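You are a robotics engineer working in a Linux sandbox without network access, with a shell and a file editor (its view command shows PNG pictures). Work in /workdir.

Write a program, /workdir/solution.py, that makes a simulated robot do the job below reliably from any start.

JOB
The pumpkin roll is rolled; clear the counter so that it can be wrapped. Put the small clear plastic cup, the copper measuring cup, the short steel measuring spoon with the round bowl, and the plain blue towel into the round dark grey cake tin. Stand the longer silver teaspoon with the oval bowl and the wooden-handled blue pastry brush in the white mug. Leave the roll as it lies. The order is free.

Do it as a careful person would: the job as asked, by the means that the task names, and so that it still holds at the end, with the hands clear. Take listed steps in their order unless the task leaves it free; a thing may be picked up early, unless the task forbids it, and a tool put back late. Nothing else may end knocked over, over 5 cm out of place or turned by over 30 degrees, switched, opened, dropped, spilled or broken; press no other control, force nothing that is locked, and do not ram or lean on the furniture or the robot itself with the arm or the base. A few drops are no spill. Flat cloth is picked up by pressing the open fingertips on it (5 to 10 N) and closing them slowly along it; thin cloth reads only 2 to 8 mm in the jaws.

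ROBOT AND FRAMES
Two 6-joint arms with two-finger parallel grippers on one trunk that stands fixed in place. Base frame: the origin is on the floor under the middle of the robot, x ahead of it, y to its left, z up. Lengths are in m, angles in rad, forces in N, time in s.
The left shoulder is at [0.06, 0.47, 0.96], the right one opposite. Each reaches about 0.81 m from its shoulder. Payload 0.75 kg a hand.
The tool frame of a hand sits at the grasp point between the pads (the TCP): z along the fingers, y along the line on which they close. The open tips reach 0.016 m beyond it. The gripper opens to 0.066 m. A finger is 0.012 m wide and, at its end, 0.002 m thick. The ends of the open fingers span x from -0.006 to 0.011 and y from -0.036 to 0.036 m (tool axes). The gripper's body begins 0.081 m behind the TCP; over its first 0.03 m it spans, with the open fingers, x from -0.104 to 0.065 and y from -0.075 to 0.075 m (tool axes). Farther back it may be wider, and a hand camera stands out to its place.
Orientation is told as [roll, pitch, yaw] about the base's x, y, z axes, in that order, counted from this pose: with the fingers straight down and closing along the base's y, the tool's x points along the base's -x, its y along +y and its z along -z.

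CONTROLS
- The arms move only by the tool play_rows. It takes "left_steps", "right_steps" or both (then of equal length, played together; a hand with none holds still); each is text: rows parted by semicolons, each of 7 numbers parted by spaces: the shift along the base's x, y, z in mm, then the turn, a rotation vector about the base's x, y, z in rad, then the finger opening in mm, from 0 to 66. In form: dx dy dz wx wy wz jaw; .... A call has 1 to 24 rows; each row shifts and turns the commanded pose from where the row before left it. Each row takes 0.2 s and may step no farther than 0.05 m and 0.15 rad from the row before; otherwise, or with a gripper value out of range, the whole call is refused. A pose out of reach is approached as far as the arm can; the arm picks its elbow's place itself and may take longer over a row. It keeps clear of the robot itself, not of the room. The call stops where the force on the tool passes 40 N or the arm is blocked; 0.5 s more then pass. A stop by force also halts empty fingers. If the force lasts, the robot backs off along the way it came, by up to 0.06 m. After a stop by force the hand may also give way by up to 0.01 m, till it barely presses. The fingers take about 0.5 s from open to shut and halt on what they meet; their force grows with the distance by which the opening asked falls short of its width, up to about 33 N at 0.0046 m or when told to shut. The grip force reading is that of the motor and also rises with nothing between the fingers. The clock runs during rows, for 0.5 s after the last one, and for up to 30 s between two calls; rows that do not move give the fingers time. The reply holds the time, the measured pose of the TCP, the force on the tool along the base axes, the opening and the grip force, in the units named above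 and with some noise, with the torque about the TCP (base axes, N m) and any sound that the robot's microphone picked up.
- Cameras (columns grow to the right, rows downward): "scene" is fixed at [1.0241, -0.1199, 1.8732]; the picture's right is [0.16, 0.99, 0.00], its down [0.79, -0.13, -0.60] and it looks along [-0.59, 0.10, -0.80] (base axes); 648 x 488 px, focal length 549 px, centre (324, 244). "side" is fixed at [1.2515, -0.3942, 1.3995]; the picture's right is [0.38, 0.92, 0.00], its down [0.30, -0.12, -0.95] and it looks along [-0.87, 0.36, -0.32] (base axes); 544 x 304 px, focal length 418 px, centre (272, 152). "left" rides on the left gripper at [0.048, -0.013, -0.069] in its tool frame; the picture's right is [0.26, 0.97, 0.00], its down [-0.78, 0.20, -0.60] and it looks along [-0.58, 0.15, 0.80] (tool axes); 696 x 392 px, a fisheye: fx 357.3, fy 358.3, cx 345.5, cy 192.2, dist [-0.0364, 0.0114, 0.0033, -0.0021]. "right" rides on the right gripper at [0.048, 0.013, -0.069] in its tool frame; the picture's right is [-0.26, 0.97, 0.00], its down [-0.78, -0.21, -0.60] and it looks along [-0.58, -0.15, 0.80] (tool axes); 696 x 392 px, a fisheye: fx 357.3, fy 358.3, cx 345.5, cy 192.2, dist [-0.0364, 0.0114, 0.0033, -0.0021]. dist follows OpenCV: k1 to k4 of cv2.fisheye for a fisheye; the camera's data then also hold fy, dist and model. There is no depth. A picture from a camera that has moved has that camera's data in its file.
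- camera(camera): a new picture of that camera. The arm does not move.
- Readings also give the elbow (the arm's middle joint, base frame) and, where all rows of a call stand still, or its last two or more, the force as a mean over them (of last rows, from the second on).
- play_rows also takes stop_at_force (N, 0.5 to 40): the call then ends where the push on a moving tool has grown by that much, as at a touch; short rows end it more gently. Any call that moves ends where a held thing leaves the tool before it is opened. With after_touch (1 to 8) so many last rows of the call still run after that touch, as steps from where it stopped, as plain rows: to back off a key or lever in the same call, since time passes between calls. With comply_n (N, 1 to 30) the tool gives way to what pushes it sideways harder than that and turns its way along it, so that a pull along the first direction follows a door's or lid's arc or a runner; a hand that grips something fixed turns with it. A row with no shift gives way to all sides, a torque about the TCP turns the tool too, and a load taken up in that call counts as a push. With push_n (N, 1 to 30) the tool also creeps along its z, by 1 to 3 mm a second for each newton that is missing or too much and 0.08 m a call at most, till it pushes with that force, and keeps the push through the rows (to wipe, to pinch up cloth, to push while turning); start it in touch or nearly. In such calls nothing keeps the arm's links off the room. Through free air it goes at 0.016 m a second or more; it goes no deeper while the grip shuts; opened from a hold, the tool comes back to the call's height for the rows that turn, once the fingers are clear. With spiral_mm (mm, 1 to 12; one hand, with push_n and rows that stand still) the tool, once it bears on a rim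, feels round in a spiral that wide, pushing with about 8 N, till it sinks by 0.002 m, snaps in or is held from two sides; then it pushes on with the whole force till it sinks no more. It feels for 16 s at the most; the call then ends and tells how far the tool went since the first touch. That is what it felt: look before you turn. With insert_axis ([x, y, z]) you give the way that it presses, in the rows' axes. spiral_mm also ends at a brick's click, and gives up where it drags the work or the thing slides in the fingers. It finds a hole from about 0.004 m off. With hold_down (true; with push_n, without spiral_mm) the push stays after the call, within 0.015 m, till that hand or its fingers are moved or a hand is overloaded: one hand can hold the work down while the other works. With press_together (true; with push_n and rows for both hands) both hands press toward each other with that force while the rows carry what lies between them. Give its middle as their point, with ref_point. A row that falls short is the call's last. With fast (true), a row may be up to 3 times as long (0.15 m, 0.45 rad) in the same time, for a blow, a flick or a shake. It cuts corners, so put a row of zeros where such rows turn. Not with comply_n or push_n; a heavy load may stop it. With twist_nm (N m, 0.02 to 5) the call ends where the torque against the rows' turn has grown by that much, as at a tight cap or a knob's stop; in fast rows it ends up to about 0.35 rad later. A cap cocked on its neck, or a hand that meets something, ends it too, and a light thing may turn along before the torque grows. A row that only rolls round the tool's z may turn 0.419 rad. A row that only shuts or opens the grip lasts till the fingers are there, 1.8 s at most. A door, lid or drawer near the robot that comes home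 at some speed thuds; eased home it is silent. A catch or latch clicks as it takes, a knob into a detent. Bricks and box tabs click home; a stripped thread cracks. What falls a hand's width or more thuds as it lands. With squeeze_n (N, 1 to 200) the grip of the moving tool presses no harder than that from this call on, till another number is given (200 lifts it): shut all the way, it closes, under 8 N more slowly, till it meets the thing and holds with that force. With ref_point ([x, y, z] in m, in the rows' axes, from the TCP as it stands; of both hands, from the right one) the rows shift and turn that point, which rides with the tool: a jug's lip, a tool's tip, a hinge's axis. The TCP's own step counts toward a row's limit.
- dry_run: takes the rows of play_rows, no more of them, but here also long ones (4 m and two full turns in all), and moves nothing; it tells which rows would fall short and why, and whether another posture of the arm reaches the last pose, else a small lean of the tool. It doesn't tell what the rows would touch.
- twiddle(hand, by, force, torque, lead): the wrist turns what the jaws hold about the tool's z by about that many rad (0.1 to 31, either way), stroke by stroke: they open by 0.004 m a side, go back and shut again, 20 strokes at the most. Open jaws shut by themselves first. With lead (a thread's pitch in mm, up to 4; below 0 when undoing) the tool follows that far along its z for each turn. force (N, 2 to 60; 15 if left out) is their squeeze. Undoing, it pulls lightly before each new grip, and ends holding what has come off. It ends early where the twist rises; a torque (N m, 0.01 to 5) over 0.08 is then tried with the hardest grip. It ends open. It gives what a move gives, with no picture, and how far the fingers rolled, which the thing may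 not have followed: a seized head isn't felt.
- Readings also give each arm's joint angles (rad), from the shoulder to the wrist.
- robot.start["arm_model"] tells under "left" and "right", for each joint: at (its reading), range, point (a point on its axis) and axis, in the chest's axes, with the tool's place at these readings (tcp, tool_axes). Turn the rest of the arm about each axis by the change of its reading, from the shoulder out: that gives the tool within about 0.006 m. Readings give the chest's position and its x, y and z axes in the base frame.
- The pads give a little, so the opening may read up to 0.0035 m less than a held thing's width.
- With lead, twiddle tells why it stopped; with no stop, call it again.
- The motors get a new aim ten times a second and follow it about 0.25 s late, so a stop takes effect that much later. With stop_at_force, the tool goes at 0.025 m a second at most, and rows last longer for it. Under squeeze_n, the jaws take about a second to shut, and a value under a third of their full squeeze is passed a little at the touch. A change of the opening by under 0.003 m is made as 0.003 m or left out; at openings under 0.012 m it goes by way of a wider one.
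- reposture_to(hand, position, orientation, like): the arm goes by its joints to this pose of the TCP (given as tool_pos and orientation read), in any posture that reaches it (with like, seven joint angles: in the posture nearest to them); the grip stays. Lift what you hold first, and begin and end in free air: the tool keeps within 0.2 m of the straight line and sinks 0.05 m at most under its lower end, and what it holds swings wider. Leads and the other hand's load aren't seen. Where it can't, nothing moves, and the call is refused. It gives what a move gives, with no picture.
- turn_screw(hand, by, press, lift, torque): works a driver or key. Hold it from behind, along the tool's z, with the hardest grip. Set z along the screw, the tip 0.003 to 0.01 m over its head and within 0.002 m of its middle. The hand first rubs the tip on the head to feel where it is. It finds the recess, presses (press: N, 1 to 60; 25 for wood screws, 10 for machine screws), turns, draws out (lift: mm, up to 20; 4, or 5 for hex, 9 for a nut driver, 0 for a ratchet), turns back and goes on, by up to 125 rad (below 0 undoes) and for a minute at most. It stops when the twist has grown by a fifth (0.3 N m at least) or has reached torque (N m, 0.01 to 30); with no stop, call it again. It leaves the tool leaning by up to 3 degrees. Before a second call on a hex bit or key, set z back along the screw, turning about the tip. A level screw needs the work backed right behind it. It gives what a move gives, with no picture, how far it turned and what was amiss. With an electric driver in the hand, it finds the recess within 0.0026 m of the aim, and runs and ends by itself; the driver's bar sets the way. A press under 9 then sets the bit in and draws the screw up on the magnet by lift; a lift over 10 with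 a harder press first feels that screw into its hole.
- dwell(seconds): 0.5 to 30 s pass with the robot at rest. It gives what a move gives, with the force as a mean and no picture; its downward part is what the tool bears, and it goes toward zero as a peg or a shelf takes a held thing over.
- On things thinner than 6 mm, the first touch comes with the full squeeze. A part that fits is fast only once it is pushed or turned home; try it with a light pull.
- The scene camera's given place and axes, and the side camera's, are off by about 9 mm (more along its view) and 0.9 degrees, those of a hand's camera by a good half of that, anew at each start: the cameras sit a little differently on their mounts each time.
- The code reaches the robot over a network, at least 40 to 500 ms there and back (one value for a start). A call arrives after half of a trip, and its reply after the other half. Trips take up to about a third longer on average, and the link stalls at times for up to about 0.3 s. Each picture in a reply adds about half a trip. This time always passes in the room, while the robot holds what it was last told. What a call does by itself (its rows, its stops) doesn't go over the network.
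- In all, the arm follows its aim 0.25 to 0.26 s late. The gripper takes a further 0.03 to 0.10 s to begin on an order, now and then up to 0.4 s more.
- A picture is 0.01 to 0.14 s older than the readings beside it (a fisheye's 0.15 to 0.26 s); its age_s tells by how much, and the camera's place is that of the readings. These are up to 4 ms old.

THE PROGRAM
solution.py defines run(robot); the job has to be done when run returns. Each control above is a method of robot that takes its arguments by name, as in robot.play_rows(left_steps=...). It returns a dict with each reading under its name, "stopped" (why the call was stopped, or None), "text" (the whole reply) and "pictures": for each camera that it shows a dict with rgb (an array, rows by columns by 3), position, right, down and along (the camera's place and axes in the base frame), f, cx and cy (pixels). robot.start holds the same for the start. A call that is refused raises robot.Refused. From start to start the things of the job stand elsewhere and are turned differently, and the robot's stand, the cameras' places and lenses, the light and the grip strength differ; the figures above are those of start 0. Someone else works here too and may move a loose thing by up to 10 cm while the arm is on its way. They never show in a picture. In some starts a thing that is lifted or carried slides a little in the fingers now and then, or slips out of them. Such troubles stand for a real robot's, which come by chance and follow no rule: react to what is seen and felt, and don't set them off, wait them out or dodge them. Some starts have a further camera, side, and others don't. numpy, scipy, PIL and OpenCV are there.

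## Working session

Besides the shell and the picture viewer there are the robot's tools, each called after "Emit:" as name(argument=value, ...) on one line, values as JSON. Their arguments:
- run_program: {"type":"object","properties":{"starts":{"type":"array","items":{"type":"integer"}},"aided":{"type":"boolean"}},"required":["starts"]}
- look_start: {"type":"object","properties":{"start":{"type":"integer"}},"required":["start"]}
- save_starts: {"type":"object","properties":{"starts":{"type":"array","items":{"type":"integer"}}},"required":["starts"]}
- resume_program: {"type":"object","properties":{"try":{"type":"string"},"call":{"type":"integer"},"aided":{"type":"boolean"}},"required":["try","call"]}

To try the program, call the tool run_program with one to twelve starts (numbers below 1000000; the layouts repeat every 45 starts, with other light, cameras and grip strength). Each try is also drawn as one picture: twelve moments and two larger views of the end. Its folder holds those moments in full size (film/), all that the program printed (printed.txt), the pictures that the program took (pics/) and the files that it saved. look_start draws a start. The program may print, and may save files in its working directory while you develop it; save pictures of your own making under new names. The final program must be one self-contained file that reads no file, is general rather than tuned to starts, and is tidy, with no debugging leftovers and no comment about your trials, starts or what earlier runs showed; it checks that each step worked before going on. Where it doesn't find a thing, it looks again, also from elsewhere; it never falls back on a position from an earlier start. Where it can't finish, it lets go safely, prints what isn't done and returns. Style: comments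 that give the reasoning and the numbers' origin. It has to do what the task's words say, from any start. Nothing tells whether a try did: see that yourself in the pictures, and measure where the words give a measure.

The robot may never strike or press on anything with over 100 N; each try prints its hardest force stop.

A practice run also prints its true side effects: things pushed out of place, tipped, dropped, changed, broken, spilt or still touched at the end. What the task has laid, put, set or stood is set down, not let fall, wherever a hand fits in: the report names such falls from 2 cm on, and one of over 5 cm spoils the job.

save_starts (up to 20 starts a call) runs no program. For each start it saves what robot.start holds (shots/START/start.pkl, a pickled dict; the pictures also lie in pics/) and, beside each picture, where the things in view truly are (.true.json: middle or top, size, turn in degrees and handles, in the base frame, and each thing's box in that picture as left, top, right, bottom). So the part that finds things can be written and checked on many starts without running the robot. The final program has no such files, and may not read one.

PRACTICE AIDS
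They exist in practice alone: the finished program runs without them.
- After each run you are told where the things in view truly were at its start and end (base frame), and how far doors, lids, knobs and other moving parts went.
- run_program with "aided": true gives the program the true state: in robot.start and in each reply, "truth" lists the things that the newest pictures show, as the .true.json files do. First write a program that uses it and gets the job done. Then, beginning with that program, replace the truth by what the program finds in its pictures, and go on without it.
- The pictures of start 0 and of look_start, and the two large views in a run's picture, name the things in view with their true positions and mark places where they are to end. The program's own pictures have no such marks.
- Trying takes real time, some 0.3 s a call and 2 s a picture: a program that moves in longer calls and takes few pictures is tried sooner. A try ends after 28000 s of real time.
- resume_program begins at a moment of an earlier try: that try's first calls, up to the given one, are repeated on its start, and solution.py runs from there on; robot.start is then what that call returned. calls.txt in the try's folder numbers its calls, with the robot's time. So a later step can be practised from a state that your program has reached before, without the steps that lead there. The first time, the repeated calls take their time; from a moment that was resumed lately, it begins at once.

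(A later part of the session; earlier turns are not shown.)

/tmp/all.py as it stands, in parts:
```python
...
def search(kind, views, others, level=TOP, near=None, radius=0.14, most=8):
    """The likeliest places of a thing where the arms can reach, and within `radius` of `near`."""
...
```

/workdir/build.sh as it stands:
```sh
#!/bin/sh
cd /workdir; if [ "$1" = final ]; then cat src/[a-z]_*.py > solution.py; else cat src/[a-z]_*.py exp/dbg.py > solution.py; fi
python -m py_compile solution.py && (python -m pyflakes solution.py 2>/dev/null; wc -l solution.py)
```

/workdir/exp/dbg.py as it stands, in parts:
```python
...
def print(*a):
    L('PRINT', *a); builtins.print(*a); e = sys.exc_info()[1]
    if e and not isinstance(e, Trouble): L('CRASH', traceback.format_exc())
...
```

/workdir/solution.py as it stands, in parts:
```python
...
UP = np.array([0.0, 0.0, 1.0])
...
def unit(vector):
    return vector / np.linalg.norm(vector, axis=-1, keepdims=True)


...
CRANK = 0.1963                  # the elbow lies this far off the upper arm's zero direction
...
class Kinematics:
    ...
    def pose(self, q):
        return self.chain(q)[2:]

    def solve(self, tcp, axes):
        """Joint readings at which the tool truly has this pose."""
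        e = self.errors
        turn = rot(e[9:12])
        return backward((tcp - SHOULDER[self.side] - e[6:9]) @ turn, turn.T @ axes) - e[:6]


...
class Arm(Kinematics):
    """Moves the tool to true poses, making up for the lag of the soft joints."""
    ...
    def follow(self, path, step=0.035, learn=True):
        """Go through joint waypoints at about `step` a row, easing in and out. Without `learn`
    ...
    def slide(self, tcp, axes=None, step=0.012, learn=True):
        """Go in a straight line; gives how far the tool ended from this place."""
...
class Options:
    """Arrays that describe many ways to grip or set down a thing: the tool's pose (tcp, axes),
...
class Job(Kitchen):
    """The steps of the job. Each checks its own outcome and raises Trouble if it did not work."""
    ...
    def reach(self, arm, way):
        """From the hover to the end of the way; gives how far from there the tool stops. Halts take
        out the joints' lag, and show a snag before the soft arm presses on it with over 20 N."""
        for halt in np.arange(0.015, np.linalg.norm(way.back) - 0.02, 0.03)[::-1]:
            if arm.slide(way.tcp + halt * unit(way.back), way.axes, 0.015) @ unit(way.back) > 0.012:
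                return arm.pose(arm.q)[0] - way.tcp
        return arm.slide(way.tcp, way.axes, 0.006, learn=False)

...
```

```bash
cd /workdir && cp solution.py final_v2.py && ./build.sh && cat exp/dbg.py | head -120
```

```text
2402 solution.py


# ================= development logging (not part of the final program)
import pickle, time, sys, traceback, builtins
np.set_printoptions(precision=1, suppress=True, linewidth=220)
_out = open('out.txt', 'w'); _S = dict(t=0, n=0, truth={}, pics=0, job=None); _D = []
_NAMES = {'clear cup': 'small clear cup', 'copper cup': 'copper measuring cup', 'measuring spoon': 'steel measuring spoon'}
def L(*a): builtins.print('[%3d %4.0fs]' % (_S['n'], _S['t']), *a, file=_out, flush=True)
def print(*a):
    L('PRINT', *a); builtins.print(*a); e = sys.exc_info()[1]
    if e and not isinstance(e, Trouble): L('CRASH', traceback.format_exc())
class _Abort(BaseException): pass
class _Robot:
    def __init__(s, r): s.r = r; s.start = r.start; s.Refused = r.Refused; s.note(r.start)
    def note(s, r):
        _S['t'] = r.get('time', _S['t'])
        for t in r.get('truth', []): _S['truth'][t['name']] = dict(t, n=_S['n'])
        if r.get('stopped'): L('STOPPED', r['stopped'], r['text'][:300].replace('\n', ' '))
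        for k in r:
            if 'sound' in k or 'hear' in k: L('SOUND', r[k])
    def __getattr__(s, k):
        def f(**a):
            if _S['pics'] > 170: raise _Abort()
            r = getattr(s.r, k)(**a); _S['n'] += 1; _S['pics'] += k == 'camera'; s.note(r); return r
        return f
def _d(v): return dict(focal=v.focal, centre=v.centre, dist=v.dist, position=v.position, axes=v.axes, side=v.arm and v.arm.side, clear=np.packbits(v.clear), n=v.n, before=getattr(v, 'before', None))
def _t(t): return None if t is None else dict({k: x for k, x in vars(t).items() if k != 'kind'}, kind=t.kind.name)
def _dump(tag, views, **k):
    j = _S['job']; _D.append(dict(tag=tag, n=_S['n'], views=[_d(v) for v in views], things={k.name: _t(t) for k, t in j.things.items()}, stowed=[k.name for k in j.stowed], truth=dict(_S['truth']),
        arms={a.side: dict(pose=a.pose(a.q), opening=a.opening, held=_t(a.held), hulls=a.hulls()) for a in j.arms}, **k))
def _s(t):
    if t is None: return 'None'
    o = '%s %s' % (t.kind.name, t.middle * 1000)
    if hasattr(t, 'yaw'): o += ' yaw %d rest %d' % (np.degrees(t.yaw), t.rest)
    if hasattr(t, 'score'): o += ' sc %.2f seen %.2f' % (t.score, t.seen)
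    return o
def _truth(kind):
    t = _S['truth'].get(_NAMES.get(kind.name, kind.name))
    return '' if not t else 'TRUE@%d %s %s' % (t['n'], np.array(t['centre']) * 1000, {k: x for k, x in t.items() if k in ('yaw', 'top_z', 'tilt', 'tilt_deg')})
def _wrap(owner, name, after=None, before=None):
    f = getattr(owner, name) if owner else globals()[name]
    def g(*a, **k):
        if before: before(*a, **k)
        t0 = time.process_time(); r = f(*a, **k); _S['dt'] = time.process_time() - t0
        if after: after(r, *a, **k)
        return r
    if owner: setattr(owner, name, g)
    else: globals()[name] = g
def _g(g): return 'tilt %d roll %d cost %.1f open %d' % (np.degrees(np.arccos(-g.axes[2, 2])), np.degrees(np.arcsin(g.axes[2, 1])), g.cost, g.opening * 1000)
_wrap(View, '__init__', lambda r, v, *a: setattr(v, 'n', _S['pics']))
_wrap(None, 'calibrate', lambda r, arms, v: L('calibrate', r, len(v), '%.0fs' % _S['dt']))
_wrap(None, 'search', lambda r, kind, v, *a, **k: L('  search', len(v), '|'.join(_s(t) for t in r[:1]), ['%.2f' % t.score for t in r[1:3]], _truth(kind), '%.0fs' % _S['dt']))
_wrap(Kitchen, 'survey', lambda r, s: _dump('survey', s.surveyed, slab=s.slab, errors=[a.errors for a in s.arms]))
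_wrap(Kitchen, 'look', lambda r, *a, **k: _dump('look', r))
_wrap(Kitchen, 'locate', None, lambda s, kind: L('locate', kind.name))
_wrap(Job, 'stow', None, lambda s, kind, *a: (_S.update(depth=0), L('=== stow', kind.name)))
def _chk(s, views):
    L('  check', len(views), ' '.join('%s:%s' % (k.name[:5], 'x' if t is None else '%.2f/%.2f/%.0f' % (t.score, t.seen, 1000 * np.linalg.norm(t.middle - s.things[k].middle))) for k in s.things if k not in s.stowed and k not in s.lost for t in [refit(s.things[k], views, s.others(k))]))
    if len(views) < 3: _dump('check', views)
_wrap(Kitchen, 'check', None, _chk)
_wrap(None, 'relay_plan', lambda r, *a: L('relay %.1f' % r[0], r[1] and (r[1].side, _g(r[2]), _s(r[3])), '%.0fs' % _S['dt']), lambda *a: _S.update(depth=1))
_wrap(None, 'direct_plan', lambda r, arms, th, *a: _S.get('depth') or L('direct %.1f' % r[0], r[1] and (r[1].side, _g(r[2]), 'x %.3f' % ((r[2].point - th.position) @ th.axes[:, 0]), 'drop', _g(r[3])), '%.0fs' % _S['dt']))
_wrap(None, 'rake_plan', lambda r, arms, th, w, b, room: L('rake %.1f' % r[0], r[1] and (r[1].side, _g(r[2]), 'x %.3f' % ((r[2].point - b.position) @ b.axes[:, 0]), _g(r[3]), r[3].tcp * 1000, r[3].stroke * 1000), '%.0fs' % _S['dt']))
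_wrap(Job, 'put_back', None, lambda s, arm, g, th: L('  put back', th.kind.name, 'F', np.array(arm.reply[arm.side + '_force'])))
_wrap(Job, 'plan_drop', lambda r, s, arm, *a: L('  drop', _g(r), r.tcp * 1000, 'lean %d end 1' % np.degrees(np.arccos(abs((r.axes @ arm.held.axes)[2, 0])))))
_wrap(Job, 'reach', lambda r, s, arm, way: (L('  reach miss', r * 1000, 'turn', np.degrees(rotvec(arm.pose(arm.q)[1] @ way.axes.T)), 'F', np.array(arm.reply[arm.side + '_force'])), _S.get('snap') and not arm.held and _dump('reach', [s.picture(arm)])))
_wrap(Arm, 'set_jaw', lambda r, arm, o, **k: o == 0 and L('  shut opening %.1f grip %.1f' % (arm.opening * 1000, arm.reply[arm.side + '_grasp_force'])))
_wrap(Job, 'take', lambda r, s, arm, *a: (L('  lifted opening %.1f' % (arm.opening * 1000)), _S.get('snap') and _dump('lifted', [s.picture(arm, False)])))
_wrap(Job, 'open_hand', None, lambda s, arm, *o: L('  let go at opening %.1f' % (arm.opening * 1000)))
_wrap(Job, 'audit', None, lambda s: L('=== audit'))
_wrap(None, 'towel_lies', lambda r, *a: L('  towel lies', r))
def _rh(r, held, tcp, axes, views):
    h = r.seen_from(tcp, axes); L('  in hand', _s(r), 'shift', (h.position - held.position) * 1000, 'turn', np.degrees(rotvec(h.axes @ held.axes.T)), _truth(r.kind), '%.0fs' % _S['dt']); _dump('held', views, fit=_t(r))
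_wrap(None, 'fit_held', _rh)
_wrap(None, 'fit_standing', lambda r, rel, mug, views: (L('  standing', _s(r), r and r.cloud.mean(0) * 1000, _truth(rel.kind), '%.0fs' % _S['dt']), _dump('standing', views, fit=_t(r or rel))))
_wrap(None, 'changes', lambda r, a, b, mug: setattr(r, 'before', a.n))
_wrap(None, 'find_towel', lambda r, *a: L('  towel', None if r is None else (r.mean(0) * 1000, len(r) * .04), _S['truth'].get('plain tea towel', {}).get('centre')))
_wrap(Job, 'easiest', lambda r, s, arms, o, what: L('  ', what, r[0].side, _g(r[1]), r[1].tcp * 1000))
_wrap(Job, 'stow_towel', None, lambda s: L('=== towel'))
_wrap(Kitchen, '__init__', lambda r, s, *a: _S.update(job=s))
_wrap(None, 'refit_standing', lambda r, k, mug, v, o: (L('  refit standing', _s(r), r.cloud.mean(0) * 1000, _truth(k)), _dump('mug', v, fit=_t(r))))
_run = run
def run(robot):
    try: _run(_Robot(robot))
    except _Abort: print('too many pictures')
    L('done cpu %.0f' % time.process_time())
    pickle.dump(_D, open('data.pkl', 'wb'))
```

Emit:
run_program(starts=[40,44], aided=true)

```text
start 40: the program ran to its end; ended at 1235 s after 666 calls; force stops 26, the hardest at 40 N; side effects: none; picture: runs/049_start40/film.png
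truly, at the start (base frame, m): small clear cup middle [0.645, 0.067, 0.936], turned 132.0 degrees; cake tin middle [0.555, 0.25, 0.947], turned 90.0 degrees; copper measuring cup middle [0.668, 0.029, 0.925], turned 78.0 degrees; steel measuring spoon middle [0.55, 0.084, 0.917], turned 90.0 degrees; plain tea towel middle [0.569, 0.46, 0.912], its own corners [[0.671, 0.379, 0.91], [0.672, 0.385, 0.912], [0.664, 0.383, 0.914], [0.662, 0.381, 0.916]], 26% lying open; teaspoon middle [0.45, 0.03, 0.917], turned -180.0 degrees; mug middle [0.667, -0.152, 0.957], turned 94.0 degrees; pastry brush middle [0.48, -0.04, 0.916], turned 180.0 degrees; dial middle [0.61, -0.36, 0.958], turned to 0.0 degrees (shut 0.0, open 355.0); kitchen timer middle [0.61, -0.36, 0.927], turned 100.0 degrees
truly, at the end (base frame, m): small clear cup middle [0.627, 0.225, 0.939], turned 155.0 degrees; cake tin middle [0.555, 0.25, 0.947], turned 90.0 degrees; copper measuring cup middle [0.543, 0.196, 0.929], turned 7.0 degrees; steel measuring spoon middle [0.553, 0.291, 0.917], turned -162.0 degrees; plain tea towel middle [0.567, 0.25, 0.939], its own corners [[0.613, 0.244, 0.916], [0.564, 0.248, 0.914], [0.569, 0.263, 0.915], [0.575, 0.282, 0.915]], 10% lying open; teaspoon middle [0.652, -0.191, 0.983], turned 57.0 degrees; mug middle [0.667, -0.152, 0.957], turned 94.0 degrees; pastry brush middle [0.646, -0.187, 1.015], turned 44.0 degrees; left sink cover middle [0.67, 0.257, 0.903], turned 90.0 degrees; pumpkin roll middle [0.58, 0.631, 0.945]; right sink cover middle [0.67, 0.553, 0.903], turned 90.0 degrees; dial middle [0.61, -0.36, 0.958], turned to 0.0 degrees (shut 0.0, open 355.0); kitchen timer middle [0.61, -0.36, 0.927], turned 100.0 degrees
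truly, parts that move: dial turns from 0 (shut) to 355 (open) degrees: 0 at the start, 0 to 0 on the way, 0 at the end; kitchen scale tare button slides from 0 (shut) to 2 (open) mm: -0 at the start, -0 to -0 on the way, -0 at the end; tap lever turns from 0 (shut) to 55 (open) degrees: 0 at the start, 0 to 0 on the way, 0 at the end
m stopped: stopped in row 3 (left hand): the force on the tool passed its limit at 40 N (the readings are from after the stop); the commanded pose is now the measured one
the left arm stopped: stopped in row 4 (left hand): the force on the tool passed its limit at 40 N (the readings are from after the stop); the commanded pose is now the measured one
the left arm stopped: stopped in row 6 (left hand): the force on the tool passed its limit at 40 N (the readings are from after the stop); the commanded pose is now the measured one
the left arm stopped: stopped in row 4 (left hand): the force on the tool passed its limit at 40 N (the readings are from after the stop); the commanded pose is now the measured one
the left arm stopped: stopped in row 6 (left hand): the force on the tool passed its limit at 40 N (the readings are from after the stop); the commanded pose is now the measured one
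the left arm stopped: stopped in row 3 (left hand): the force on the tool passed its limit at 40 N (the readings are from after the stop); the commanded pose is now the measured one
the left arm stopped: stopped in row 4 (left hand): the force on the tool passed its limit at 40 N (the readings are from after the stop); the commanded pose is now the measured one
the left arm stopped: stopped in row 3 (left hand): the force on the tool passed its limit at 40 N (the readings are from after the stop); the commanded pose is now the measured one
the left arm stopped: stopped in row 3 (left hand): the force on the tool passed its limit at 40 N (the readings are from after the stop); the commanded pose is now the measured one
the left arm stopped: stopped in row 3 (left hand): the force on the tool passed its limit at 40 N (the readings are from after the stop); the commanded pose is now the measured one
the left arm stopped: stopped in row 4 (left hand): the force on the tool passed its limit at 40 N (the readings are from after the stop); the commanded pose is now the measured one
the left arm stopped: stopped in row 4 (left hand): the force on the tool passed its limit at 40 N (the readings are from after the stop); the commanded pose is now the measured one
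the left arm stopped: stopped in row 5 (left hand): the force on the tool passed its limit at 40 N (the readings are from after the stop); the commanded pose is now the measured one
the right arm stopped: stopped in row 6 (right hand): the held thing left the tool; the commanded pose is now the measured one
too many pictures

start 44: the program ran to its end; ended at 554 s after 263 calls; force stops 1, the hardest at 40 N; side effects: none; picture: runs/049_start44/film.png
truly, at the start (base frame, m): small clear cup middle [0.545, -0.033, 0.936], turned 132.0 degrees; cake tin middle [0.455, 0.15, 0.947], turned 90.0 degrees; copper measuring cup middle [0.568, -0.071, 0.925], turned 78.0 degrees; steel measuring spoon middle [0.45, -0.016, 0.917], turned 90.0 degrees; plain tea towel middle [0.469, 0.36, 0.912], its own corners [[0.571, 0.279, 0.91], [0.572, 0.285, 0.912], [0.564, 0.283, 0.914], [0.562, 0.281, 0.916]], 26% lying open; teaspoon middle [0.35, -0.07, 0.917], turned -180.0 degrees; mug middle [0.498, -0.343, 0.957], turned -87.0 degrees; pastry brush middle [0.447, -0.172, 0.916], turned -164.0 degrees; pumpkin roll middle [0.48, 0.531, 0.945]; steel handled bowl middle [0.428, 0.7, 0.984], turned -110.0 degrees; right sink cover middle [0.57, 0.453, 0.903], turned 90.0 degrees; dial middle [0.51, -0.46, 0.958], turned to 0.0 degrees (shut 0.0, open 355.0); kitchen timer middle [0.51, -0.46, 0.927], turned 100.0 degrees
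truly, at the end (base frame, m): small clear cup middle [0.516, 0.114, 0.938], turned 162.0 degrees; cake tin middle [0.455, 0.15, 0.947], turned 90.0 degrees; copper measuring cup middle [0.426, 0.108, 0.929], turned -18.0 degrees; steel measuring spoon middle [0.459, 0.181, 0.918], turned -137.0 degrees; plain tea towel middle [0.459, 0.141, 0.943], its own corners [[0.408, 0.173, 0.915], [0.398, 0.143, 0.915], [0.395, 0.15, 0.916], [0.392, 0.138, 0.915]], 10% lying open; teaspoon middle [0.519, -0.312, 0.983], turned -142.0 degrees; mug middle [0.498, -0.343, 0.957], turned -88.0 degrees; pastry brush middle [0.517, -0.302, 1.009], turned -136.0 degrees; dial middle [0.51, -0.46, 0.958], turned to 0.0 degrees (shut 0.0, open 355.0); pumpkin roll middle [0.48, 0.531, 0.945]; kitchen timer middle [0.51, -0.46, 0.927], turned 100.0 degrees; steel handled bowl middle [0.428, 0.7, 0.984], turned -110.0 degrees; right sink cover middle [0.57, 0.453, 0.903], turned 90.0 degrees; kitchen scale middle [0.59, -0.61, 0.919], turned 90.0 degrees; pill vial cap middle [0.7, -0.4, 0.984], turned 90.0 degrees
truly, parts that move: dial turns from 0 (shut) to 355 (open) degrees: 0 at the start, 0 to 0 on the way, 0 at the end; kitchen scale tare button slides from 0 (shut) to 2 (open) mm: -0 at the start, -0 to -0 on the way, -0 at the end
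the left arm stopped: stopped in row 4 (left hand): the force on the tool passed its limit at 40 N (the readings are from after the stop); the commanded pose is now the measured one
The counter is cleared.
```

```bash
cd /workdir && grep -v -E "search |  check |locate " runs/049_start40/out.txt | cut -c1-330 | sed -e 's/stopped in row/row/; s/the force on the tool passed its limit at 40 N (the readings are from after the stop); the commanded pose is now the measured one/40N/g' | grep -v "PRINT the left arm stopped" | head -90
```

```text
[ 50   87s] calibrate True 15 6s
[ 50   87s]   towel (array([576. , 471.9, 910. ]), 273.28000000000003) [0.569, 0.46, 0.912]
[ 50   87s] === stow clear cup
[ 57  123s] direct 7.9 ('left', 'tilt 47 roll 9 cost 6.4 open 66', 'x 0.000', 'drop', 'tilt 32 roll 6 cost 1.5 open 65') 0s
[ 65  138s]   reach miss [-0.7 -0.2  1.4] turn [ 0.2  0.  -0.1] F [ 5.7 -4.5  6.4]
[ 66  140s]   shut opening 47.4 grip 7.0
[ 69  145s]   lifted opening 47.0
[ 69  145s]   drop tilt 35 roll 7 cost 1.4 open 65 [602.8 221.5 944.2] lean 19 end 1
[ 75  154s]   reach miss [ 1.   1.2 -1.1] turn [0.4 0.1 0. ] F [ 2.4 -0.8  6.8]
[ 75  154s]   let go at opening 47.0
[ 82  165s] === stow copper cup
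[ 89  173s] direct 11.1 ('left', 'tilt 55 roll 5 cost 5.8 open 66', 'x 0.000', 'drop', 'tilt 33 roll 3 cost 5.3 open 66') 0s
[ 91  180s] relay 13.0 ('left', 'tilt 55 roll 11 cost 6.2 open 66', 'copper cup [444. 122. 925.] yaw 103 rest 0') 10s
[ 98  201s]   reach miss [0.1 1.4 3.6] turn [-0.1  0.1  0.1] F [-29.1  22.8   0.1]
[ 99  202s]   shut opening 54.7 grip 5.2
[100  204s] STOPPED row 4 (left hand): 40N time: 203.6 left_tool_pos: [0.6507, 0.0156, 0.9338] left_orientation: [0.232, -0.954, -0.927] left_force: [-27.2, 20.1, -3.7] left_ft_torque: [-0.17, 
[103  206s] STOPPED row 3 (left hand): 40N time: 206.2 left_tool_pos: [0.6482, 0.0178, 0.9422] left_orientation: [0.234, -0.952, -0.929] left_force: [-28.9, 21.8, -2.2] left_ft_torque: [-0.17, 
[103  206s] === stow copper cup
[112  219s] direct 10.3 ('left', 'tilt 54 roll 7 cost 5.3 open 66', 'x 0.000', 'drop', 'tilt 34 roll 5 cost 4.9 open 66') 1s
[115  229s] relay 12.4 ('left', 'tilt 53 roll 6 cost 5.7 open 66', 'copper cup [453.9 100.5 925. ] yaw 114 rest 0') 11s
[122  250s]   reach miss [1.2 2.6 4. ] turn [0.2 0.  0.3] F [-23.3  17.7   0.9]
[123  251s]   shut opening 53.8 grip 3.4
[124  253s] STOPPED row 4 (left hand): 40N time: 252.6 left_tool_pos: [0.6512, 0.0179, 0.936] left_orientation: [0.302, -0.93, -1.032] left_force: [-26.4, 19.9, -3.3] left_ft_torque: [-0.2, -0.
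[127  255s] STOPPED row 3 (left hand): 40N time: 255.4 left_tool_pos: [0.6489, 0.0196, 0.9468] left_orientation: [0.3, -0.934, -1.03] left_force: [-28.2, 20.9, -3.0] left_ft_torque: [-0.2, -0.3
[127  255s] === stow copper cup
[136  268s] direct 10.6 ('left', 'tilt 54 roll 9 cost 6.1 open 66', 'x 0.000', 'drop', 'tilt 33 roll 6 cost 4.5 open 66') 1s
[139  277s] relay 12.7 ('left', 'tilt 54 roll 12 cost 6.2 open 66', 'copper cup [454.3 111.2 925. ] yaw 111 rest 0') 10s
[146  298s]   reach miss [1.  2.3 4.1] turn [-0.1 -0.2  0.1] F [-29.4  22.7  -0.1]
[147  300s]   shut opening 53.1 grip 5.9
[148  302s] STOPPED row 4 (left hand): 40N time: 301.5 left_tool_pos: [0.649, 0.0172, 0.9327] left_orientation: [0.344, -0.907, -1.121] left_force: [-24.2, 17.1, -2.7] left_ft_torque: [-0.07, -
[151  304s] STOPPED row 3 (left hand): 40N time: 304.3 left_tool_pos: [0.6475, 0.0185, 0.9425] left_orientation: [0.346, -0.913, -1.12] left_force: [-28.7, 19.4, -2.9] left_ft_torque: [-0.12, -
[151  304s] === stow copper cup
[160  316s] direct 9.2 ('left', 'tilt 54 roll 8 cost 5.0 open 66', 'x 0.000', 'drop', 'tilt 37 roll 6 cost 4.3 open 66') 0s
[168  332s]   reach miss [-1.   0.3  4. ] turn [-0.3  0.2 -0.1] F [-27.4  19.9   3.3]
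[169  334s]   shut opening 53.8 grip 4.0
[170  335s] STOPPED row 4 (left hand): 40N time: 334.7 left_tool_pos: [0.6483, 0.0185, 0.9319] left_orientation: [0.312, -0.913, -1.044] left_force: [-18.9, 15.6, -2.0] left_ft_torque: [0.13, -
[173  338s] STOPPED row 3 (left hand): 40N time: 337.6 left_tool_pos: [0.6445, 0.0211, 0.9441] left_orientation: [0.326, -0.914, -1.059] left_force: [-28.4, 21.3, -1.9] left_ft_torque: [-0.14, 
[173  338s] === stow copper cup
[182  350s] direct 8.9 ('left', 'tilt 53 roll 8 cost 4.7 open 66', 'x 0.000', 'drop', 'tilt 34 roll 6 cost 4.2 open 66') 1s
[190  366s]   reach miss [-1.3  0.5  4.2] turn [ 0.1  0.3 -0.2] F [-28.9  20.9   0.2]
[191  367s]   shut opening 53.4 grip 4.8
[192  369s] STOPPED row 4 (left hand): 40N time: 368.6 left_tool_pos: [0.6451, 0.0218, 0.9352] left_orientation: [0.314, -0.896, -1.046] left_force: [-26.2, 18.7, -3.3] left_ft_torque: [-0.17, 
[195  372s] STOPPED row 3 (left hand): 40N time: 371.5 left_tool_pos: [0.6422, 0.0238, 0.9461] left_orientation: [0.316, -0.893, -1.045] left_force: [-24.7, 18.4, -1.4] left_ft_torque: [0.19, 0
[195  372s] === stow copper cup
[204  383s] direct 9.5 ('left', 'tilt 51 roll 9 cost 5.0 open 66', 'x 0.000', 'drop', 'tilt 32 roll 6 cost 4.5 open 66') 0s
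[212  399s]   reach miss [-0.2 -0.2  3.6] turn [-0.1 -0.   0.1] F [-27.7  20.6   1.3]
[213  401s]   shut opening 53.1 grip 4.5
[214  402s] STOPPED row 5 (left hand): 40N time: 402.0 left_tool_pos: [0.642, 0.0239, 0.9322] left_orientation: [0.312, -0.857, -1.103] left_force: [-16.1, 11.4, -0.9] left_ft_torque: [0.16, 0.
[217  406s] === stow copper cup
[225  418s] direct 8.8 ('left', 'tilt 49 roll 6 cost 4.7 open 66', 'x 0.000', 'drop', 'tilt 35 roll 4 cost 4.1 open 66') 1s
[233  434s]   reach miss [1.1 0.2 4. ] turn [-0.  -0.2  0.2] F [-21.8  17.2   0.3]
[234  435s]   shut opening 53.4 grip 4.5
[235  437s] STOPPED row 4 (left hand): 40N time: 436.9 left_tool_pos: [0.6361, 0.0304, 0.9367] left_orientation: [0.236, -0.841, -1.033] left_force: [-1.1, 0.2, 0.5] left_ft_torque: [0.14, 0.1,
[238  441s] === stow copper cup
[246  452s] direct 8.1 ('left', 'tilt 47 roll 6 cost 4.4 open 66', 'x 0.000', 'drop', 'tilt 34 roll 4 cost 3.7 open 66') 1s
[254  468s]   reach miss [0.9 1.7 3.5] turn [ 0.  -0.3  0.1] F [-26.2  19.1   0.5]
[255  470s]   shut opening 54.1 grip 5.5
[258  474s]   lifted opening 53.8
[258  474s]   drop tilt 37 roll 5 cost 3.5 open 66 [533.6 198.9 941.5] lean 86 end 1
[264  485s]   reach miss [ 0.2  1.1 -1.2] turn [ 0.1  0.  -0.2] F [-11.5   3.1   0.9]
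[264  485s]   let go at opening 53.4
[271  494s] === stow measuring spoon
[278  502s] direct 6.1 ('left', 'tilt 27 roll 0 cost 2.6 open 55', 'x 0.000', 'drop', 'tilt 16 roll 0 cost 3.4 open 48') 1s
[283  510s] PRINT no longer in its place: measuring spoon
[283  510s]   let go at opening 55.4
[284  512s] === stow measuring spoon
[293  527s] direct 7.7 ('left', 'tilt 49 roll 0 cost 3.2 open 55', 'x 0.000', 'drop', 'tilt 36 roll 0 cost 4.5 open 48') 0s
[300  540s]   reach miss [-0.2  0.8 -1.1] turn [ 0.1 -0.   0.1] F [-26.5  18.6   0.4]
[301  541s]   shut opening 34.6 grip 22.0
[304  546s]   lifted opening 34.6
[304  546s]   drop tilt 35 roll 0 cost 4.8 open 48 [579.8 302.4 937.1] lean 79 end 1
[310  558s]   reach miss [-0.5  1.  -1.1] turn [0.1 0.2 0.1] F [ 4.2 -2.8  5.3]
[310  558s]   let go at opening 34.6
[317  567s] === stow teaspoon
[324  576s] direct inf None 0s
[326  582s] relay 5.7 ('left', 'tilt 36 roll 0 cost 1.0 open 27', 'teaspoon [460.8 124.8 914.5] yaw -106 rest 0') 6s
[333  598s]   reach miss [0.7 0.7 0.6] turn [-0.3 -0.1  0. ] F [ 2.3 -7.   9. ]
[334  599s]   shut opening 7.4 grip 22.1
[337  604s]   lifted opening 7.4
[342  614s]   reach miss [ 0.8  0.6 -1.2] turn [ 0.  -0.2  0.1] F [ 5.8 -2.1  7.5]
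[342  614s]   let go at opening 7.4
[344  617s] === stow teaspoon
[351  627s] direct 4.0 ('right', 'tilt 33 roll 0 cost 0.8 open 27', 'x 0.090', 'drop', 'tilt 62 roll 3 cost 3.2 open 31') 1s
[360  648s]   reach miss [1.2 0.5 2.2] turn [ 0.2 -0.3  0.1] F [-2.8 -5.8  5. ]
[361  649s]   shut opening 7.0 grip 22.4
[364  653s]   lifted opening 7.0
[364  653s]   drop tilt 62 roll 0 cost 3.1 open 31 [ 646.3 -196.3 1035.8] lean 6 end 1
[367  661s]   drop tilt 62 roll 0 cost 3.1 open 31 [ 646.8 -196.1 1035.9] lean 6 end 1
[369  664s]   in hand teaspoon [ 661.4 -181.6 1049.7] sc 0.26 seen 0.38 shift [-0.  0. -0.] turn [0. 0. 0.] TRUE@369 [ 657. -187. 1099.] {'yaw': 37.0, 'tilt': 97} 0s
[373  670s]   reach miss [-0.9  1.3  0.7] turn [-0.1 -0.1  0.2] F [2.  0.  6.6]
```

```bash
cd /workdir && grep -v -E "search |  check |locate " runs/049_start44/out.txt | sed -e 's/stopped in row/row/; s/the force on the tool passed its limit at 40 N (the readings are from after the stop); the commanded pose is now the measured one/40N/g' | grep -B6 -A6 STOPPED | cut -c1-330; cat src/h_route.py
```

```text
[ 75  176s]   reach miss [1.8 1.  0.1] turn [ 0.  -0.2  0.2] F [ 3.1 -1.7  6.4]
[ 75  176s]   let go at opening 48.8
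[ 82  187s] === stow copper cup
[ 89  197s] direct 8.9 ('left', 'tilt 53 roll 4 cost 4.8 open 66', 'x 0.000', 'drop', 'tilt 33 roll 3 cost 4.1 open 66') 2s
[ 97  215s]   reach miss [ 0.8 -0.3  4.5] turn [-0.2 -0.   0. ] F [-21.7  22.9  -0.1]
[ 98  217s]   shut opening 53.6 grip 5.8
[ 99  218s] STOPPED row 4 (left hand): 40N time: 218.2 left_tool_pos: [0.5605, -0.0724, 0.9317] left_orientation: [0.253, -0.888, -1.121] left_force: [-22.1, 26.0, -2.6] left_ft_torque: [-0.26, -0.26, -0.01] left_opening: 0.0532 left_grasp_force: 5.4 left_joint angles: [0.833, 0.97, 0.0, 0.691, -0.049, 0.569, -0.141] left_elbow:
[102  222s] PRINT the left arm stopped: row 4 (left hand): 40N
[102  222s] === stow copper cup
[110  236s] direct 8.9 ('left', 'tilt 53 roll 8 cost 4.8 open 66', 'x 0.000', 'drop', 'tilt 37 roll 6 cost 4.1 open 66') 1s
[117  252s]   reach miss [ 0.5 -1.   4.3] turn [-0.4 -0.3  0.1] F [-21.2  26.8  -0.5]
[118  254s]   shut opening 53.4 grip 6.9
[121  260s]   lifted opening 53.0

# ---------------------------------------------------------------- keeping clear

class Room:
    """What the hand has to keep clear of: the counter, `firm` shapes, and `loose` ones that the
    fingers or their load may nudge aside. It enters `shunned` ones only where it has to."""

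    FAR = 0.035

    def __init__(self, firm=(), loose=(), shunned=()):
        self.firm, self.loose, self.shunned = list(firm), list(loose), list(shunned)

    def distance(self, points, radius=0.0):
        """Of balls from the nearest shape, up to FAR; the counter is not counted."""
        distance = np.full(points.shape[:-1], self.FAR)
        for shape in self.firm + self.loose:
            distance = np.minimum(distance, shape.distance(points) - radius)
        return distance

    def least(self, points):
        """The least distance for each entry of the first axis."""
        return self.distance(points).min(tuple(range(1, points.ndim - 1)))

    def gap(self, points, radius=0.0):
        """The least distance of each set of balls from the things and the counter."""
        return np.minimum(self.distance(points, radius), points[..., 2] - radius - TOP).min(-1)

    def body_gap(self, arm, q):
        """The same for the forearm (35 mm thick about its axis) and the hand but its fingers."""
        elbow, wrist, tcp, axes = arm.chain(q)
        forearm = np.linspace(elbow, wrist, 8, axis=-2)
        return np.minimum(self.gap(forearm, 0.035), self.gap(carried(arm.palm, tcp, axes)))

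    def whole_gap(self, arm, q):
        return np.minimum(self.body_gap(arm, q), self.gap(carried(arm.tip(), *arm.pose(q))))


def carried(points, tcp, axes):
    """Points given in tool axes, for each of the tool's poses."""
    return tcp[..., None, :] + points @ inverse(axes)


def route(arm, goal, room, urgent=False):
    """Joint waypoints to `goal` that keep 30 mm clear, or as much as the two ends allow. If they
    can, they also pass higher than the mug, for it may be moved while the arm is on its way.
    An `urgent` move takes the best way even if it is tight."""
    def faults(vias):
        """By how much this way comes too near, and a cost for keeping less than is wished."""
        path = densify(np.vstack([arm.q, vias, goal]), 0.03)
        tcp, axes = arm.pose(path)
        gone = np.r_[0, np.cumsum(np.linalg.norm(np.diff(tcp, axis=0), axis=1))]

        def lack(values, slope, enough):
            needed = np.minimum(values[0] + slope * gone, values[-1] + slope * (gone[-1] - gone))
            return np.maximum(np.minimum(needed - 0.004, enough) - values, 0).max()

        gap, height = room.whole_gap(arm, path), carried(arm.tip(), tcp, axes)[..., 2].min(1)
        cost = lack(gap, 0.2, 0.03) + 0.2 * lack(height, 0.5, MUG_RIM + 0.01)
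        if room.shunned:
            cost += lack(Room(room.shunned).whole_gap(arm, path), 0.2, 0.02)
        return lack(gap, 0.06, 0.014), cost

    low, high = np.minimum(LOW, arm.q), np.maximum(HIGH, arm.q)
    best, least = None, (np.inf, np.inf)
    # First up and over: a turn of the shoulder lifts the hand about 0.6 m a rad.
    for lifts in sorted(zip(*combinations(*[(0, .07, .14, .22, .32, .45)] * 2)), key=sum):
        first, last = np.array([arm.q, goal]) - np.outer(lifts, np.eye(6)[1])
        vias = np.clip([first, (first + last) / 2, last], low, high)
        too_near, cost = faults(vias)
        if (found := (too_near, cost + 0.005 * sum(lifts))) < least:
            best, least = vias, found
        if cost == 0:
            break
    # Then, if need be, random detours.
    for count in range(400):
        if least[0] == 0:
            break
        change = RANDOM.normal(0, (0.05, 0.12, 0.25)[count % 3], (3, 6)) * (RANDOM.random((3, 1)) < 0.6)
        vias = np.clip(best + change, low, high)
        if (found := faults(vias)) < least:
            best, least = vias, found
    if least[0] > 0.001 and not urgent:
        raise NoWay('no free way for the %s arm' % arm.side)
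    return np.vstack([best, goal])


def visibility(view, clear, points):
    pixels = np.round(view.project(points)).astype(int)
    return clear[np.clip(pixels[..., 1], 0, len(clear) - 1),
                 np.clip(pixels[..., 0], 0, clear.shape[1] - 1)]


def best_view(arm, spots, earlier, room, distance, roll=None):
    """Joint angles from which the hand's camera adds the most to the `earlier` views of `spots`.
    `roll` asks for a wrist angle."""
    random, count = np.random.default_rng(len(earlier)), 5000
    lens = arm.lens
    lens.opening = arm.opening
    lens.place()
    lens_tcp, lens_axes = arm.pose(lens.q)
    # The picture is free of the fingers from its top edge down to about row 120.
    eye, ray = lens.mount[0], lens.mount[1] @ lens.rays(np.array([lens.centre[0], 95]))
    target = spots[random.integers(len(spots), size=count)]
    outward = np.arctan2(*(target - SHOULDER[arm.side]).T[1::-1])
    axes = tool_axes(outward + random.uniform(-1.6, 1.6, count), random.uniform(-.3, 1.1, count),
                     random.uniform(-np.pi, np.pi, count))
    tcp = target - apply(axes, eye + ray * distance * random.uniform(1, 1.5, (count, 1)))
    q = arm.solve(tcp, axes)
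    usable = (slack(q) > 0.05) & (q[:, 2] > CRANK + 0.55) & ((axes @ ray)[:, 2] < -0.55)
    if roll is not None:
        usable &= np.abs(q[:, 5] - roll) < 0.6
    tcp, axes, q = (a[usable][:400] for a in (tcp, axes, q))
    sight = spots - (tcp + axes @ eye)[:, None]
    length, sight = np.linalg.norm(sight, axis=-1), unit(sight)
    worth = (visibility(lens, lens.unblocked(), lens_tcp + (spots - tcp[:, None]) @ axes @ lens_axes.T)
             * np.maximum(-sight[..., 2], 0) * np.minimum(1, distance / length))
    for view in earlier:
        # A second look is worth little from the same side and more from another.
        before = unit(spots - view.position)
        near = np.linalg.norm(spots - view.position, axis=-1) < 1.7 * distance
        apart = 1 - np.exp(-((sight - before) ** 2).sum(-1) / 0.2)
        worth *= np.where(near & (visibility(view, view.unblocked(), spots) > 0),
                          0.25 + 0.45 * apart, 1)
    worth /= 1 + 0.05 * np.abs(q - arm.q).max(1, keepdims=True)
    order = np.argsort(-worth.mean(1))
    order = order[Room(room.firm + room.shunned, room.loose).whole_gap(arm, q[order]) > 0.03]
    order = order[:3000 // len(spots)]
    # Nothing may stand in the line of sight.
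    lines = spots[:, None] + sight[order][:, :, None] * np.arange(0.025, distance, 0.01)[:, None]
    worth = (worth[order] * ramp(room.distance(lines).min(-1), 0.003, 0.012)).mean(1)
    if not worth.any():
        raise NoWay('no place to look from')
    return q[order[worth.argmax()]]
```

```bash
cd /workdir && cat > t_fr.py <<'E'
import re,glob,numpy as np
rows=[]
for f in sorted(glob.glob('runs/0[34]*_start*/out.txt')):
    F=[]
    for l in open(f):
        m=re.search(r'reach miss .* F \[(.*)\]',l)
        if m: F.append(np.linalg.norm(np.array(m.group(1).split(),float)))
    n=sum('STOPPED' in l and '40 N' in l for l in open(f))
    if F and (max(F)>25 or n): print(f.split('/')[1], n, np.round(sorted(F)[-4:]))
    rows.append(max(F) if F else 0)
print(len(rows), np.percentile(rows,[50,75,90]))
E
python t_fr.py; sed -n 1,135p src/i_plan.py; cat mkexp.sh; ls exp
```

```text
030_start0 0 [23. 24. 24. 26.]
030_start6 5 [35. 35. 36. 36.]
033_start1 0 [18. 20. 23. 29.]
033_start26 0 [ 8. 12. 15. 30.]
033_start28 0 [22. 27. 30. 30.]
033_start33 0 [10. 13. 17. 28.]
034_start21 0 [18. 23. 26. 28.]
034_start24 0 [ 9. 10. 12. 28.]
034_start28 0 [11. 13. 18. 27.]
034_start31 0 [21. 27. 27. 30.]
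034_start39 0 [15. 20. 21. 26.]
034_start6 1 [20. 22. 35. 36.]
035_start21 0 [28. 30. 31. 31.]
035_start30 0 [21. 24. 27. 28.]
035_start66 0 [25. 28. 28. 29.]
036_start100 0 [ 9. 10. 22. 29.]
036_start102 0 [20. 25. 27. 31.]
036_start103 0 [17. 17. 25. 25.]
036_start111 0 [24. 25. 27. 27.]
037_start100 0 [22. 24. 25. 25.]
037_start105 0 [18. 19. 25. 33.]
037_start106 0 [11. 17. 17. 31.]
037_start107 0 [14. 21. 22. 29.]
037_start108 0 [11. 11. 28. 30.]
037_start109 0 [12. 16. 17. 32.]
037_start156 0 [21. 25. 25. 28.]
038_start100 0 [19. 20. 28. 30.]
038_start107 0 [16. 19. 20. 26.]
038_start110 0 [11. 17. 20. 28.]
038_start112 0 [12. 15. 26. 33.]
038_start113 0 [10. 14. 21. 26.]
039_start115 0 [12. 13. 17. 27.]
039_start118 5 [25. 33. 35. 36.]
039_start119 0 [19. 23. 31. 33.]
039_start120 0 [11. 12. 15. 28.]
039_start121 1 [17. 18. 23. 30.]
040_start123 0 [ 9. 10. 10. 28.]
040_start124 0 [22. 29. 30. 31.]
040_start125 0 [20. 22. 24. 27.]
042_start127 0 [14. 20. 25. 29.]
042_start129 0 [21. 25. 25. 27.]
042_start136 0 [12. 13. 13. 27.]
042_start137 0 [10. 12. 25. 33.]
042_start138 0 [12. 16. 19. 27.]
043_start140 0 [10. 12. 21. 26.]
043_start141 0 [14. 18. 19. 27.]
043_start142 0 [ 8.  9. 10. 26.]
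043_start143 0 [14. 16. 20. 27.]
047_start148 0 [18. 19. 25. 34.]
047_start149 0 [12. 15. 15. 25.]
047_start150 0 [24. 25. 27. 31.]
047_start151 0 [14. 15. 17. 26.]
047_start153 0 [11. 11. 11. 29.]
047_start154 0 [15. 17. 24. 32.]
047_start201 0 [24. 25. 29. 30.]
049_start40 26 [35. 36. 37. 37.]
049_start44 1 [16. 25. 32. 34.]
86 [26.87031975 29.63345103 32.61622945]


# ---------------------------------------------------------------- planning

AWKWARD, FORBIDDEN = 10, 50     # costs; an easy grip or drop costs 1 to 3
WITHDRAW = 0.06         # so far back the fingers are free of a handle that crosses them at a slant


class Options:
    """Arrays that describe many ways to grip or set down a thing: the tool's pose (tcp, axes),
    the way from there `back` to where the hand hovers, the fingers' `opening` and a `cost`."""

    def __init__(self, **arrays):
        self.__dict__.update(arrays)

    def __len__(self):
        return len(self.cost)

    def __getitem__(self, index):
        return Options(**{name: array[index] for name, array in vars(self).items()})

    def __add__(self, other):
        return Options(**{name: np.concatenate([array, vars(other)[name]]) for name, array in vars(self).items()})

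    def alone(self):
        """One option, as an array of one."""
        return Options(**{name: np.array([value]) for name, value in vars(self).items()})

    def best(self, count, limit=FORBIDDEN):
        order = np.argsort(self.cost)[:count]
        return self[order[self.cost[order] < limit]]


def crowding(gap, least, scale):
    """The cost of a gap: forbidden under `least`, and fading over `scale` from there."""
    return 3 * np.exp(np.minimum((least - gap) / scale, 5)) + FORBIDDEN * (gap < least)


def stretching(q):
    """The cost of a posture. As the elbow straightens, its friction reads as an ever greater
    force on the tool, which reaches the robot's 40 N stop at a bend of about 0.35 rad."""
    return crowding(slack(q), 0.01, 0.06) + 2 * (0.4 / np.maximum(q[..., 2] - CRANK, 0.2)) ** 4


def appraise(arm, options, room, load=None, count=40):
    """The most promising options, with the cost of coming near the arm's limits or anything else."""
    shares = np.array([0, 0.15, 0.35, 0.65, 1])[:, None, None]
    options = options[options.cost < FORBIDDEN]
    options.q = arm.solve(options.tcp + shares * options.back, options.axes).swapaxes(0, 1)
    options.cost = options.cost + stretching(options.q).max(1)
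    options, firm, loose = options.best(60 * count), Room(room.firm), Room(room.loose)

    def touching(options, stations, few):
        """The hand arrives within about 3 mm; the clouds' spacing hides 2 mm more of a load."""
        pose = arm.pose(options.q[:, stations])
        points = carried(finger_points(options.opening)[:, None, ::7 if few else 1], *pose)
        cost = crowding(firm.least(points), 0.003, 0.004) + 30 * np.exp(-loose.least(points) / 0.002)
        if load is not None:
            points = carried(load[:40 if few else None], *pose)
            cost += crowding(firm.least(points), 0.004, 0.003) + 8 * np.exp(-loose.least(points) / 0.004)
        return cost

    # A first sifting by a few points saves most of the work.
    options = options[np.argsort(options.cost + touching(options, [0], True))[:8 * count]]
    options.cost += crowding(room.body_gap(arm, options.q[:, 0]), 0.004, 0.008)
    if hasattr(options, 'withdrawn'):       # the joint angles to which the empty hand goes on
        options.cost += crowding(room.body_gap(arm, options.withdrawn), 0.004, 0.008)
    rough = options.cost + touching(options, [0, 2, 3], True)
    for chosen in np.split(np.argsort(rough), range(count, len(rough), count)):
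        batch = options[chosen]
        batch.cost += touching(batch, range(5), False)
        batch.cost += crowding(room.body_gap(arm, batch.q[:, 2:]).min(1), 0.004, 0.002)
        if (batch.cost < FORBIDDEN).any() or (rough[chosen] > FORBIDDEN).any():
            break
    return batch.best(count, np.inf)


def grips(thing, choices):
    """Ways to grip a lying thing, one for each row of six choices between -1 and 1."""
    place, side, slanted, pitch, turn, skew = np.clip(choices, -1, 0.999).T
    x, z, width, is_round = thing.kind.grips[np.int_((place + 1) / 2 * len(thing.kind.grips))].T
    point = thing.world(np.stack([x, 0 * x, z], -1))
    # The fingers close across a handle, and at 0.2 rad out of level both tips still meet it. Round
    # a round body they may turn freely about its axis, and on a cup that lies on its side they may
    # close askew, up to across its corners.
    tipped = 0.4 * (skew - np.clip(skew, -0.5, 0.5)) * (1 - is_round)
    # They open 10 mm beyond each side of the thing, or down to 4 mm if a handle has a close neighbour.
    narrowed = np.maximum(turn, 0) * (1 - is_round)
    pitch, turn, skew = 1.08 * pitch, turn * is_round, skew * is_round
    on_side, upside_down = abs(thing.axes[2, 2]) < 0.7, is_round * (thing.axes[2, 2] < -0.7)
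    azimuth = thing.yaw + np.pi * (side > 0) + (0.8 * skew if on_side else np.pi / 2 * turn)
    roll = 0.55 * turn if on_side else 0.3 * skew * upside_down + tipped
    axes = about(2, azimuth) @ about(0, roll) @ about(1, pitch) @ DOWN
    width += 0.01 * np.abs(skew) * on_side
    opening = np.minimum(width + 0.02 - 0.012 * narrowed, OPEN)
    # The thing lies 13 mm behind the fingertips if the counter allows. Beside a round body these
    # stay 3 mm above it, but beside a flat handle they are aimed into it, so that they surely touch.
    tcp = point - axes @ (0.0025, 0, 0.003)
    lowest = carried(finger_points(np.where(upside_down, width, opening), [.016]), tcp, axes)[..., 2].min(1)
    raised = np.maximum(thing.level + np.where(is_round, 0.003, -0.001) - lowest, 0)
    # A cup that is upside down narrows upward and squirts out of the pads, unless one at least
    # bears on its very rim: the tips' lowest corners go down on the counter abreast of its middle.
    # If it does squirt, let that be toward the robot: they go a millimetre farther.
    tips = carried(finger_points(0, [.016]), tcp, axes)
    weight = np.exp((tips[..., 2].min(1, keepdims=True) - tips[..., 2]) / 0.001)[..., None]
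    corner = (tips * weight).sum(1) / weight.sum(1) - 0.0015 * axes[..., 2]
    tcp += np.where(upside_down[:, None], np.c_[(point - corner)[:, :2], thing.level - 0.003 - lowest],
                    raised[:, None] * UP)
    back = 0.06 * unit(unit(UP - axes[:, 2:, 1] * axes[..., 1]) - (slanted[:, None] > 0) * axes[..., 2])
    cost = 0.8 * pitch ** 2 + 0.2 * (slanted > 0) + 3 * np.linalg.norm(point - thing.cloud.mean(0), axis=1)
    cost += 3 * roll ** 2 + 1.5 * skew ** 2 + (raised / 0.003) ** 2 if on_side else 30 * roll ** 2
    # Tipped fingers may roll a flat handle on edge. A neck under 6 mm is struck with the full
    # squeeze, and may spin away.
    cost += 30 * np.abs(tipped) + 8 * (width < 0.006) + 4 * narrowed
    return Options(tcp=tcp, axes=axes, back=back, opening=opening, cost=cost,
                   point=point, width=width, choices=choices)


def good_grips(arm, thing, room):
    """The ways in which this arm can take the thing, the cheapest first: random ones, and more
    of them near the best of these."""
    def appraised(choices, count):
        options = appraise(arm, grips(thing, choices), room, count=count)
        # The open fingers must not come down on the thing itself.
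        fingers = carried(finger_points(options.opening)[:, None], *arm.pose(options.q[:, :3]))
        options.cost += crowding(Room([thing]).least(fingers), 0.003, 0.002)
        return options.best(count, np.inf)

    options = appraised(RANDOM.uniform(-1, 1, (4000 if thing.kind.grips[:, 3].any() else 1200, 6)), 300)
    if len(options) and options.cost[0] > 3:
        options += appraised(RANDOM.choice(options.choices[:10], 1000) + RANDOM.normal(0, 0.07, (1000, 6)), 40)
    return options.best(len(options))


def unlike(options, grip):
#!/bin/sh
# mkexp.sh expfile run 'python line'
cd /workdir; cat src/[a-z]_*.py > solution.py
python - "$2" >> solution.py <<'P'
import sys,pickle,glob
D=pickle.load(open(glob.glob('runs/%s*'%sys.argv[1])[0]+'/data.pkl','rb'))
print('ERRS =',[e.tolist() for e in [d for d in D if 'errors' in d][0]['errors']]); print('ERR = ERRS[0]')
P
echo "$3" >> solution.py; cat exp/$1 >> solution.py; python -m py_compile solution.py
dbg.py
e1.py
e10.py
e11.py
e12.py
e13.py
e14.py
e2.py
e3.py
e4.py
e5.py
e6.py
e7.py
e8.py
e9.py
kin.py
lib0.py
```

```bash
cd /workdir && cat > exp/e15.py <<'E'

def run(robot):
    arm = Arm(robot, 'left')
    F = lambda: np.linalg.norm(arm.reply['left_force']).round()
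    def safe(f):
        try: f(); return 'ok %d' % F()
        except Trouble as t: return 'STOP ' + str(t)[33:40] + ' bend %.2f' % (arm.q[2] - CRANK)
    for bend in 0.40, 0.46, 0.52:
        q = np.array([-0.66, 0.72 + (0.49 - bend) / 2, CRANK + bend, 0.05, 0.6, 0.14])
        tcp, axes = arm.pose(q)
        back = 0.06 * unit(UP - axes[:, 2])
        way = Options(tcp=tcp, axes=axes, back=back)
        hover = arm.solve(tcp + back, axes)
        up = np.eye(6)[1]
        def now():
            arm.slide(tcp + 0.014 * unit(back), axes, 0.008); arm.slide(tcp + back, axes)
        def slow():
            arm.slide(tcp + 0.014 * unit(back), axes, 0.003); arm.slide(tcp + back, axes, 0.004)
        def fast():
            arm.follow([arm.q - 0.019 * up], 0.008); arm.slide(tcp + back, axes, 0.03)
        def shoulder():
            arm.follow([arm.q - 0.019 * up], 0.008); arm.follow([arm.q - 0.07 * up], 0.012); arm.follow([hover - 0.1 * up])
        def stair():
            arm.follow([arm.q - 0.019 * up], 0.008); arm.follow([arm.q - 0.12 * up], 0.012)
            arm.follow([arm.q + (0, 0.01, 0.2, 0, -0.2, 0)], 0.02); arm.follow([hover - 0.1 * up])
        for f in now, slow, fast, shoulder, stair:
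            for _ in range(3):
                if safe(lambda: arm.follow([hover]))[:2] == 'ok': break
            a = safe(lambda: Job.reach(None, arm, way))
            print(bend, f.__name__, 'in:', a, 'out:', safe(f))
E
cat src/[a-z]_*.py exp/e15.py > solution.py && python -m py_compile solution.py
```

```text
(no output)
```

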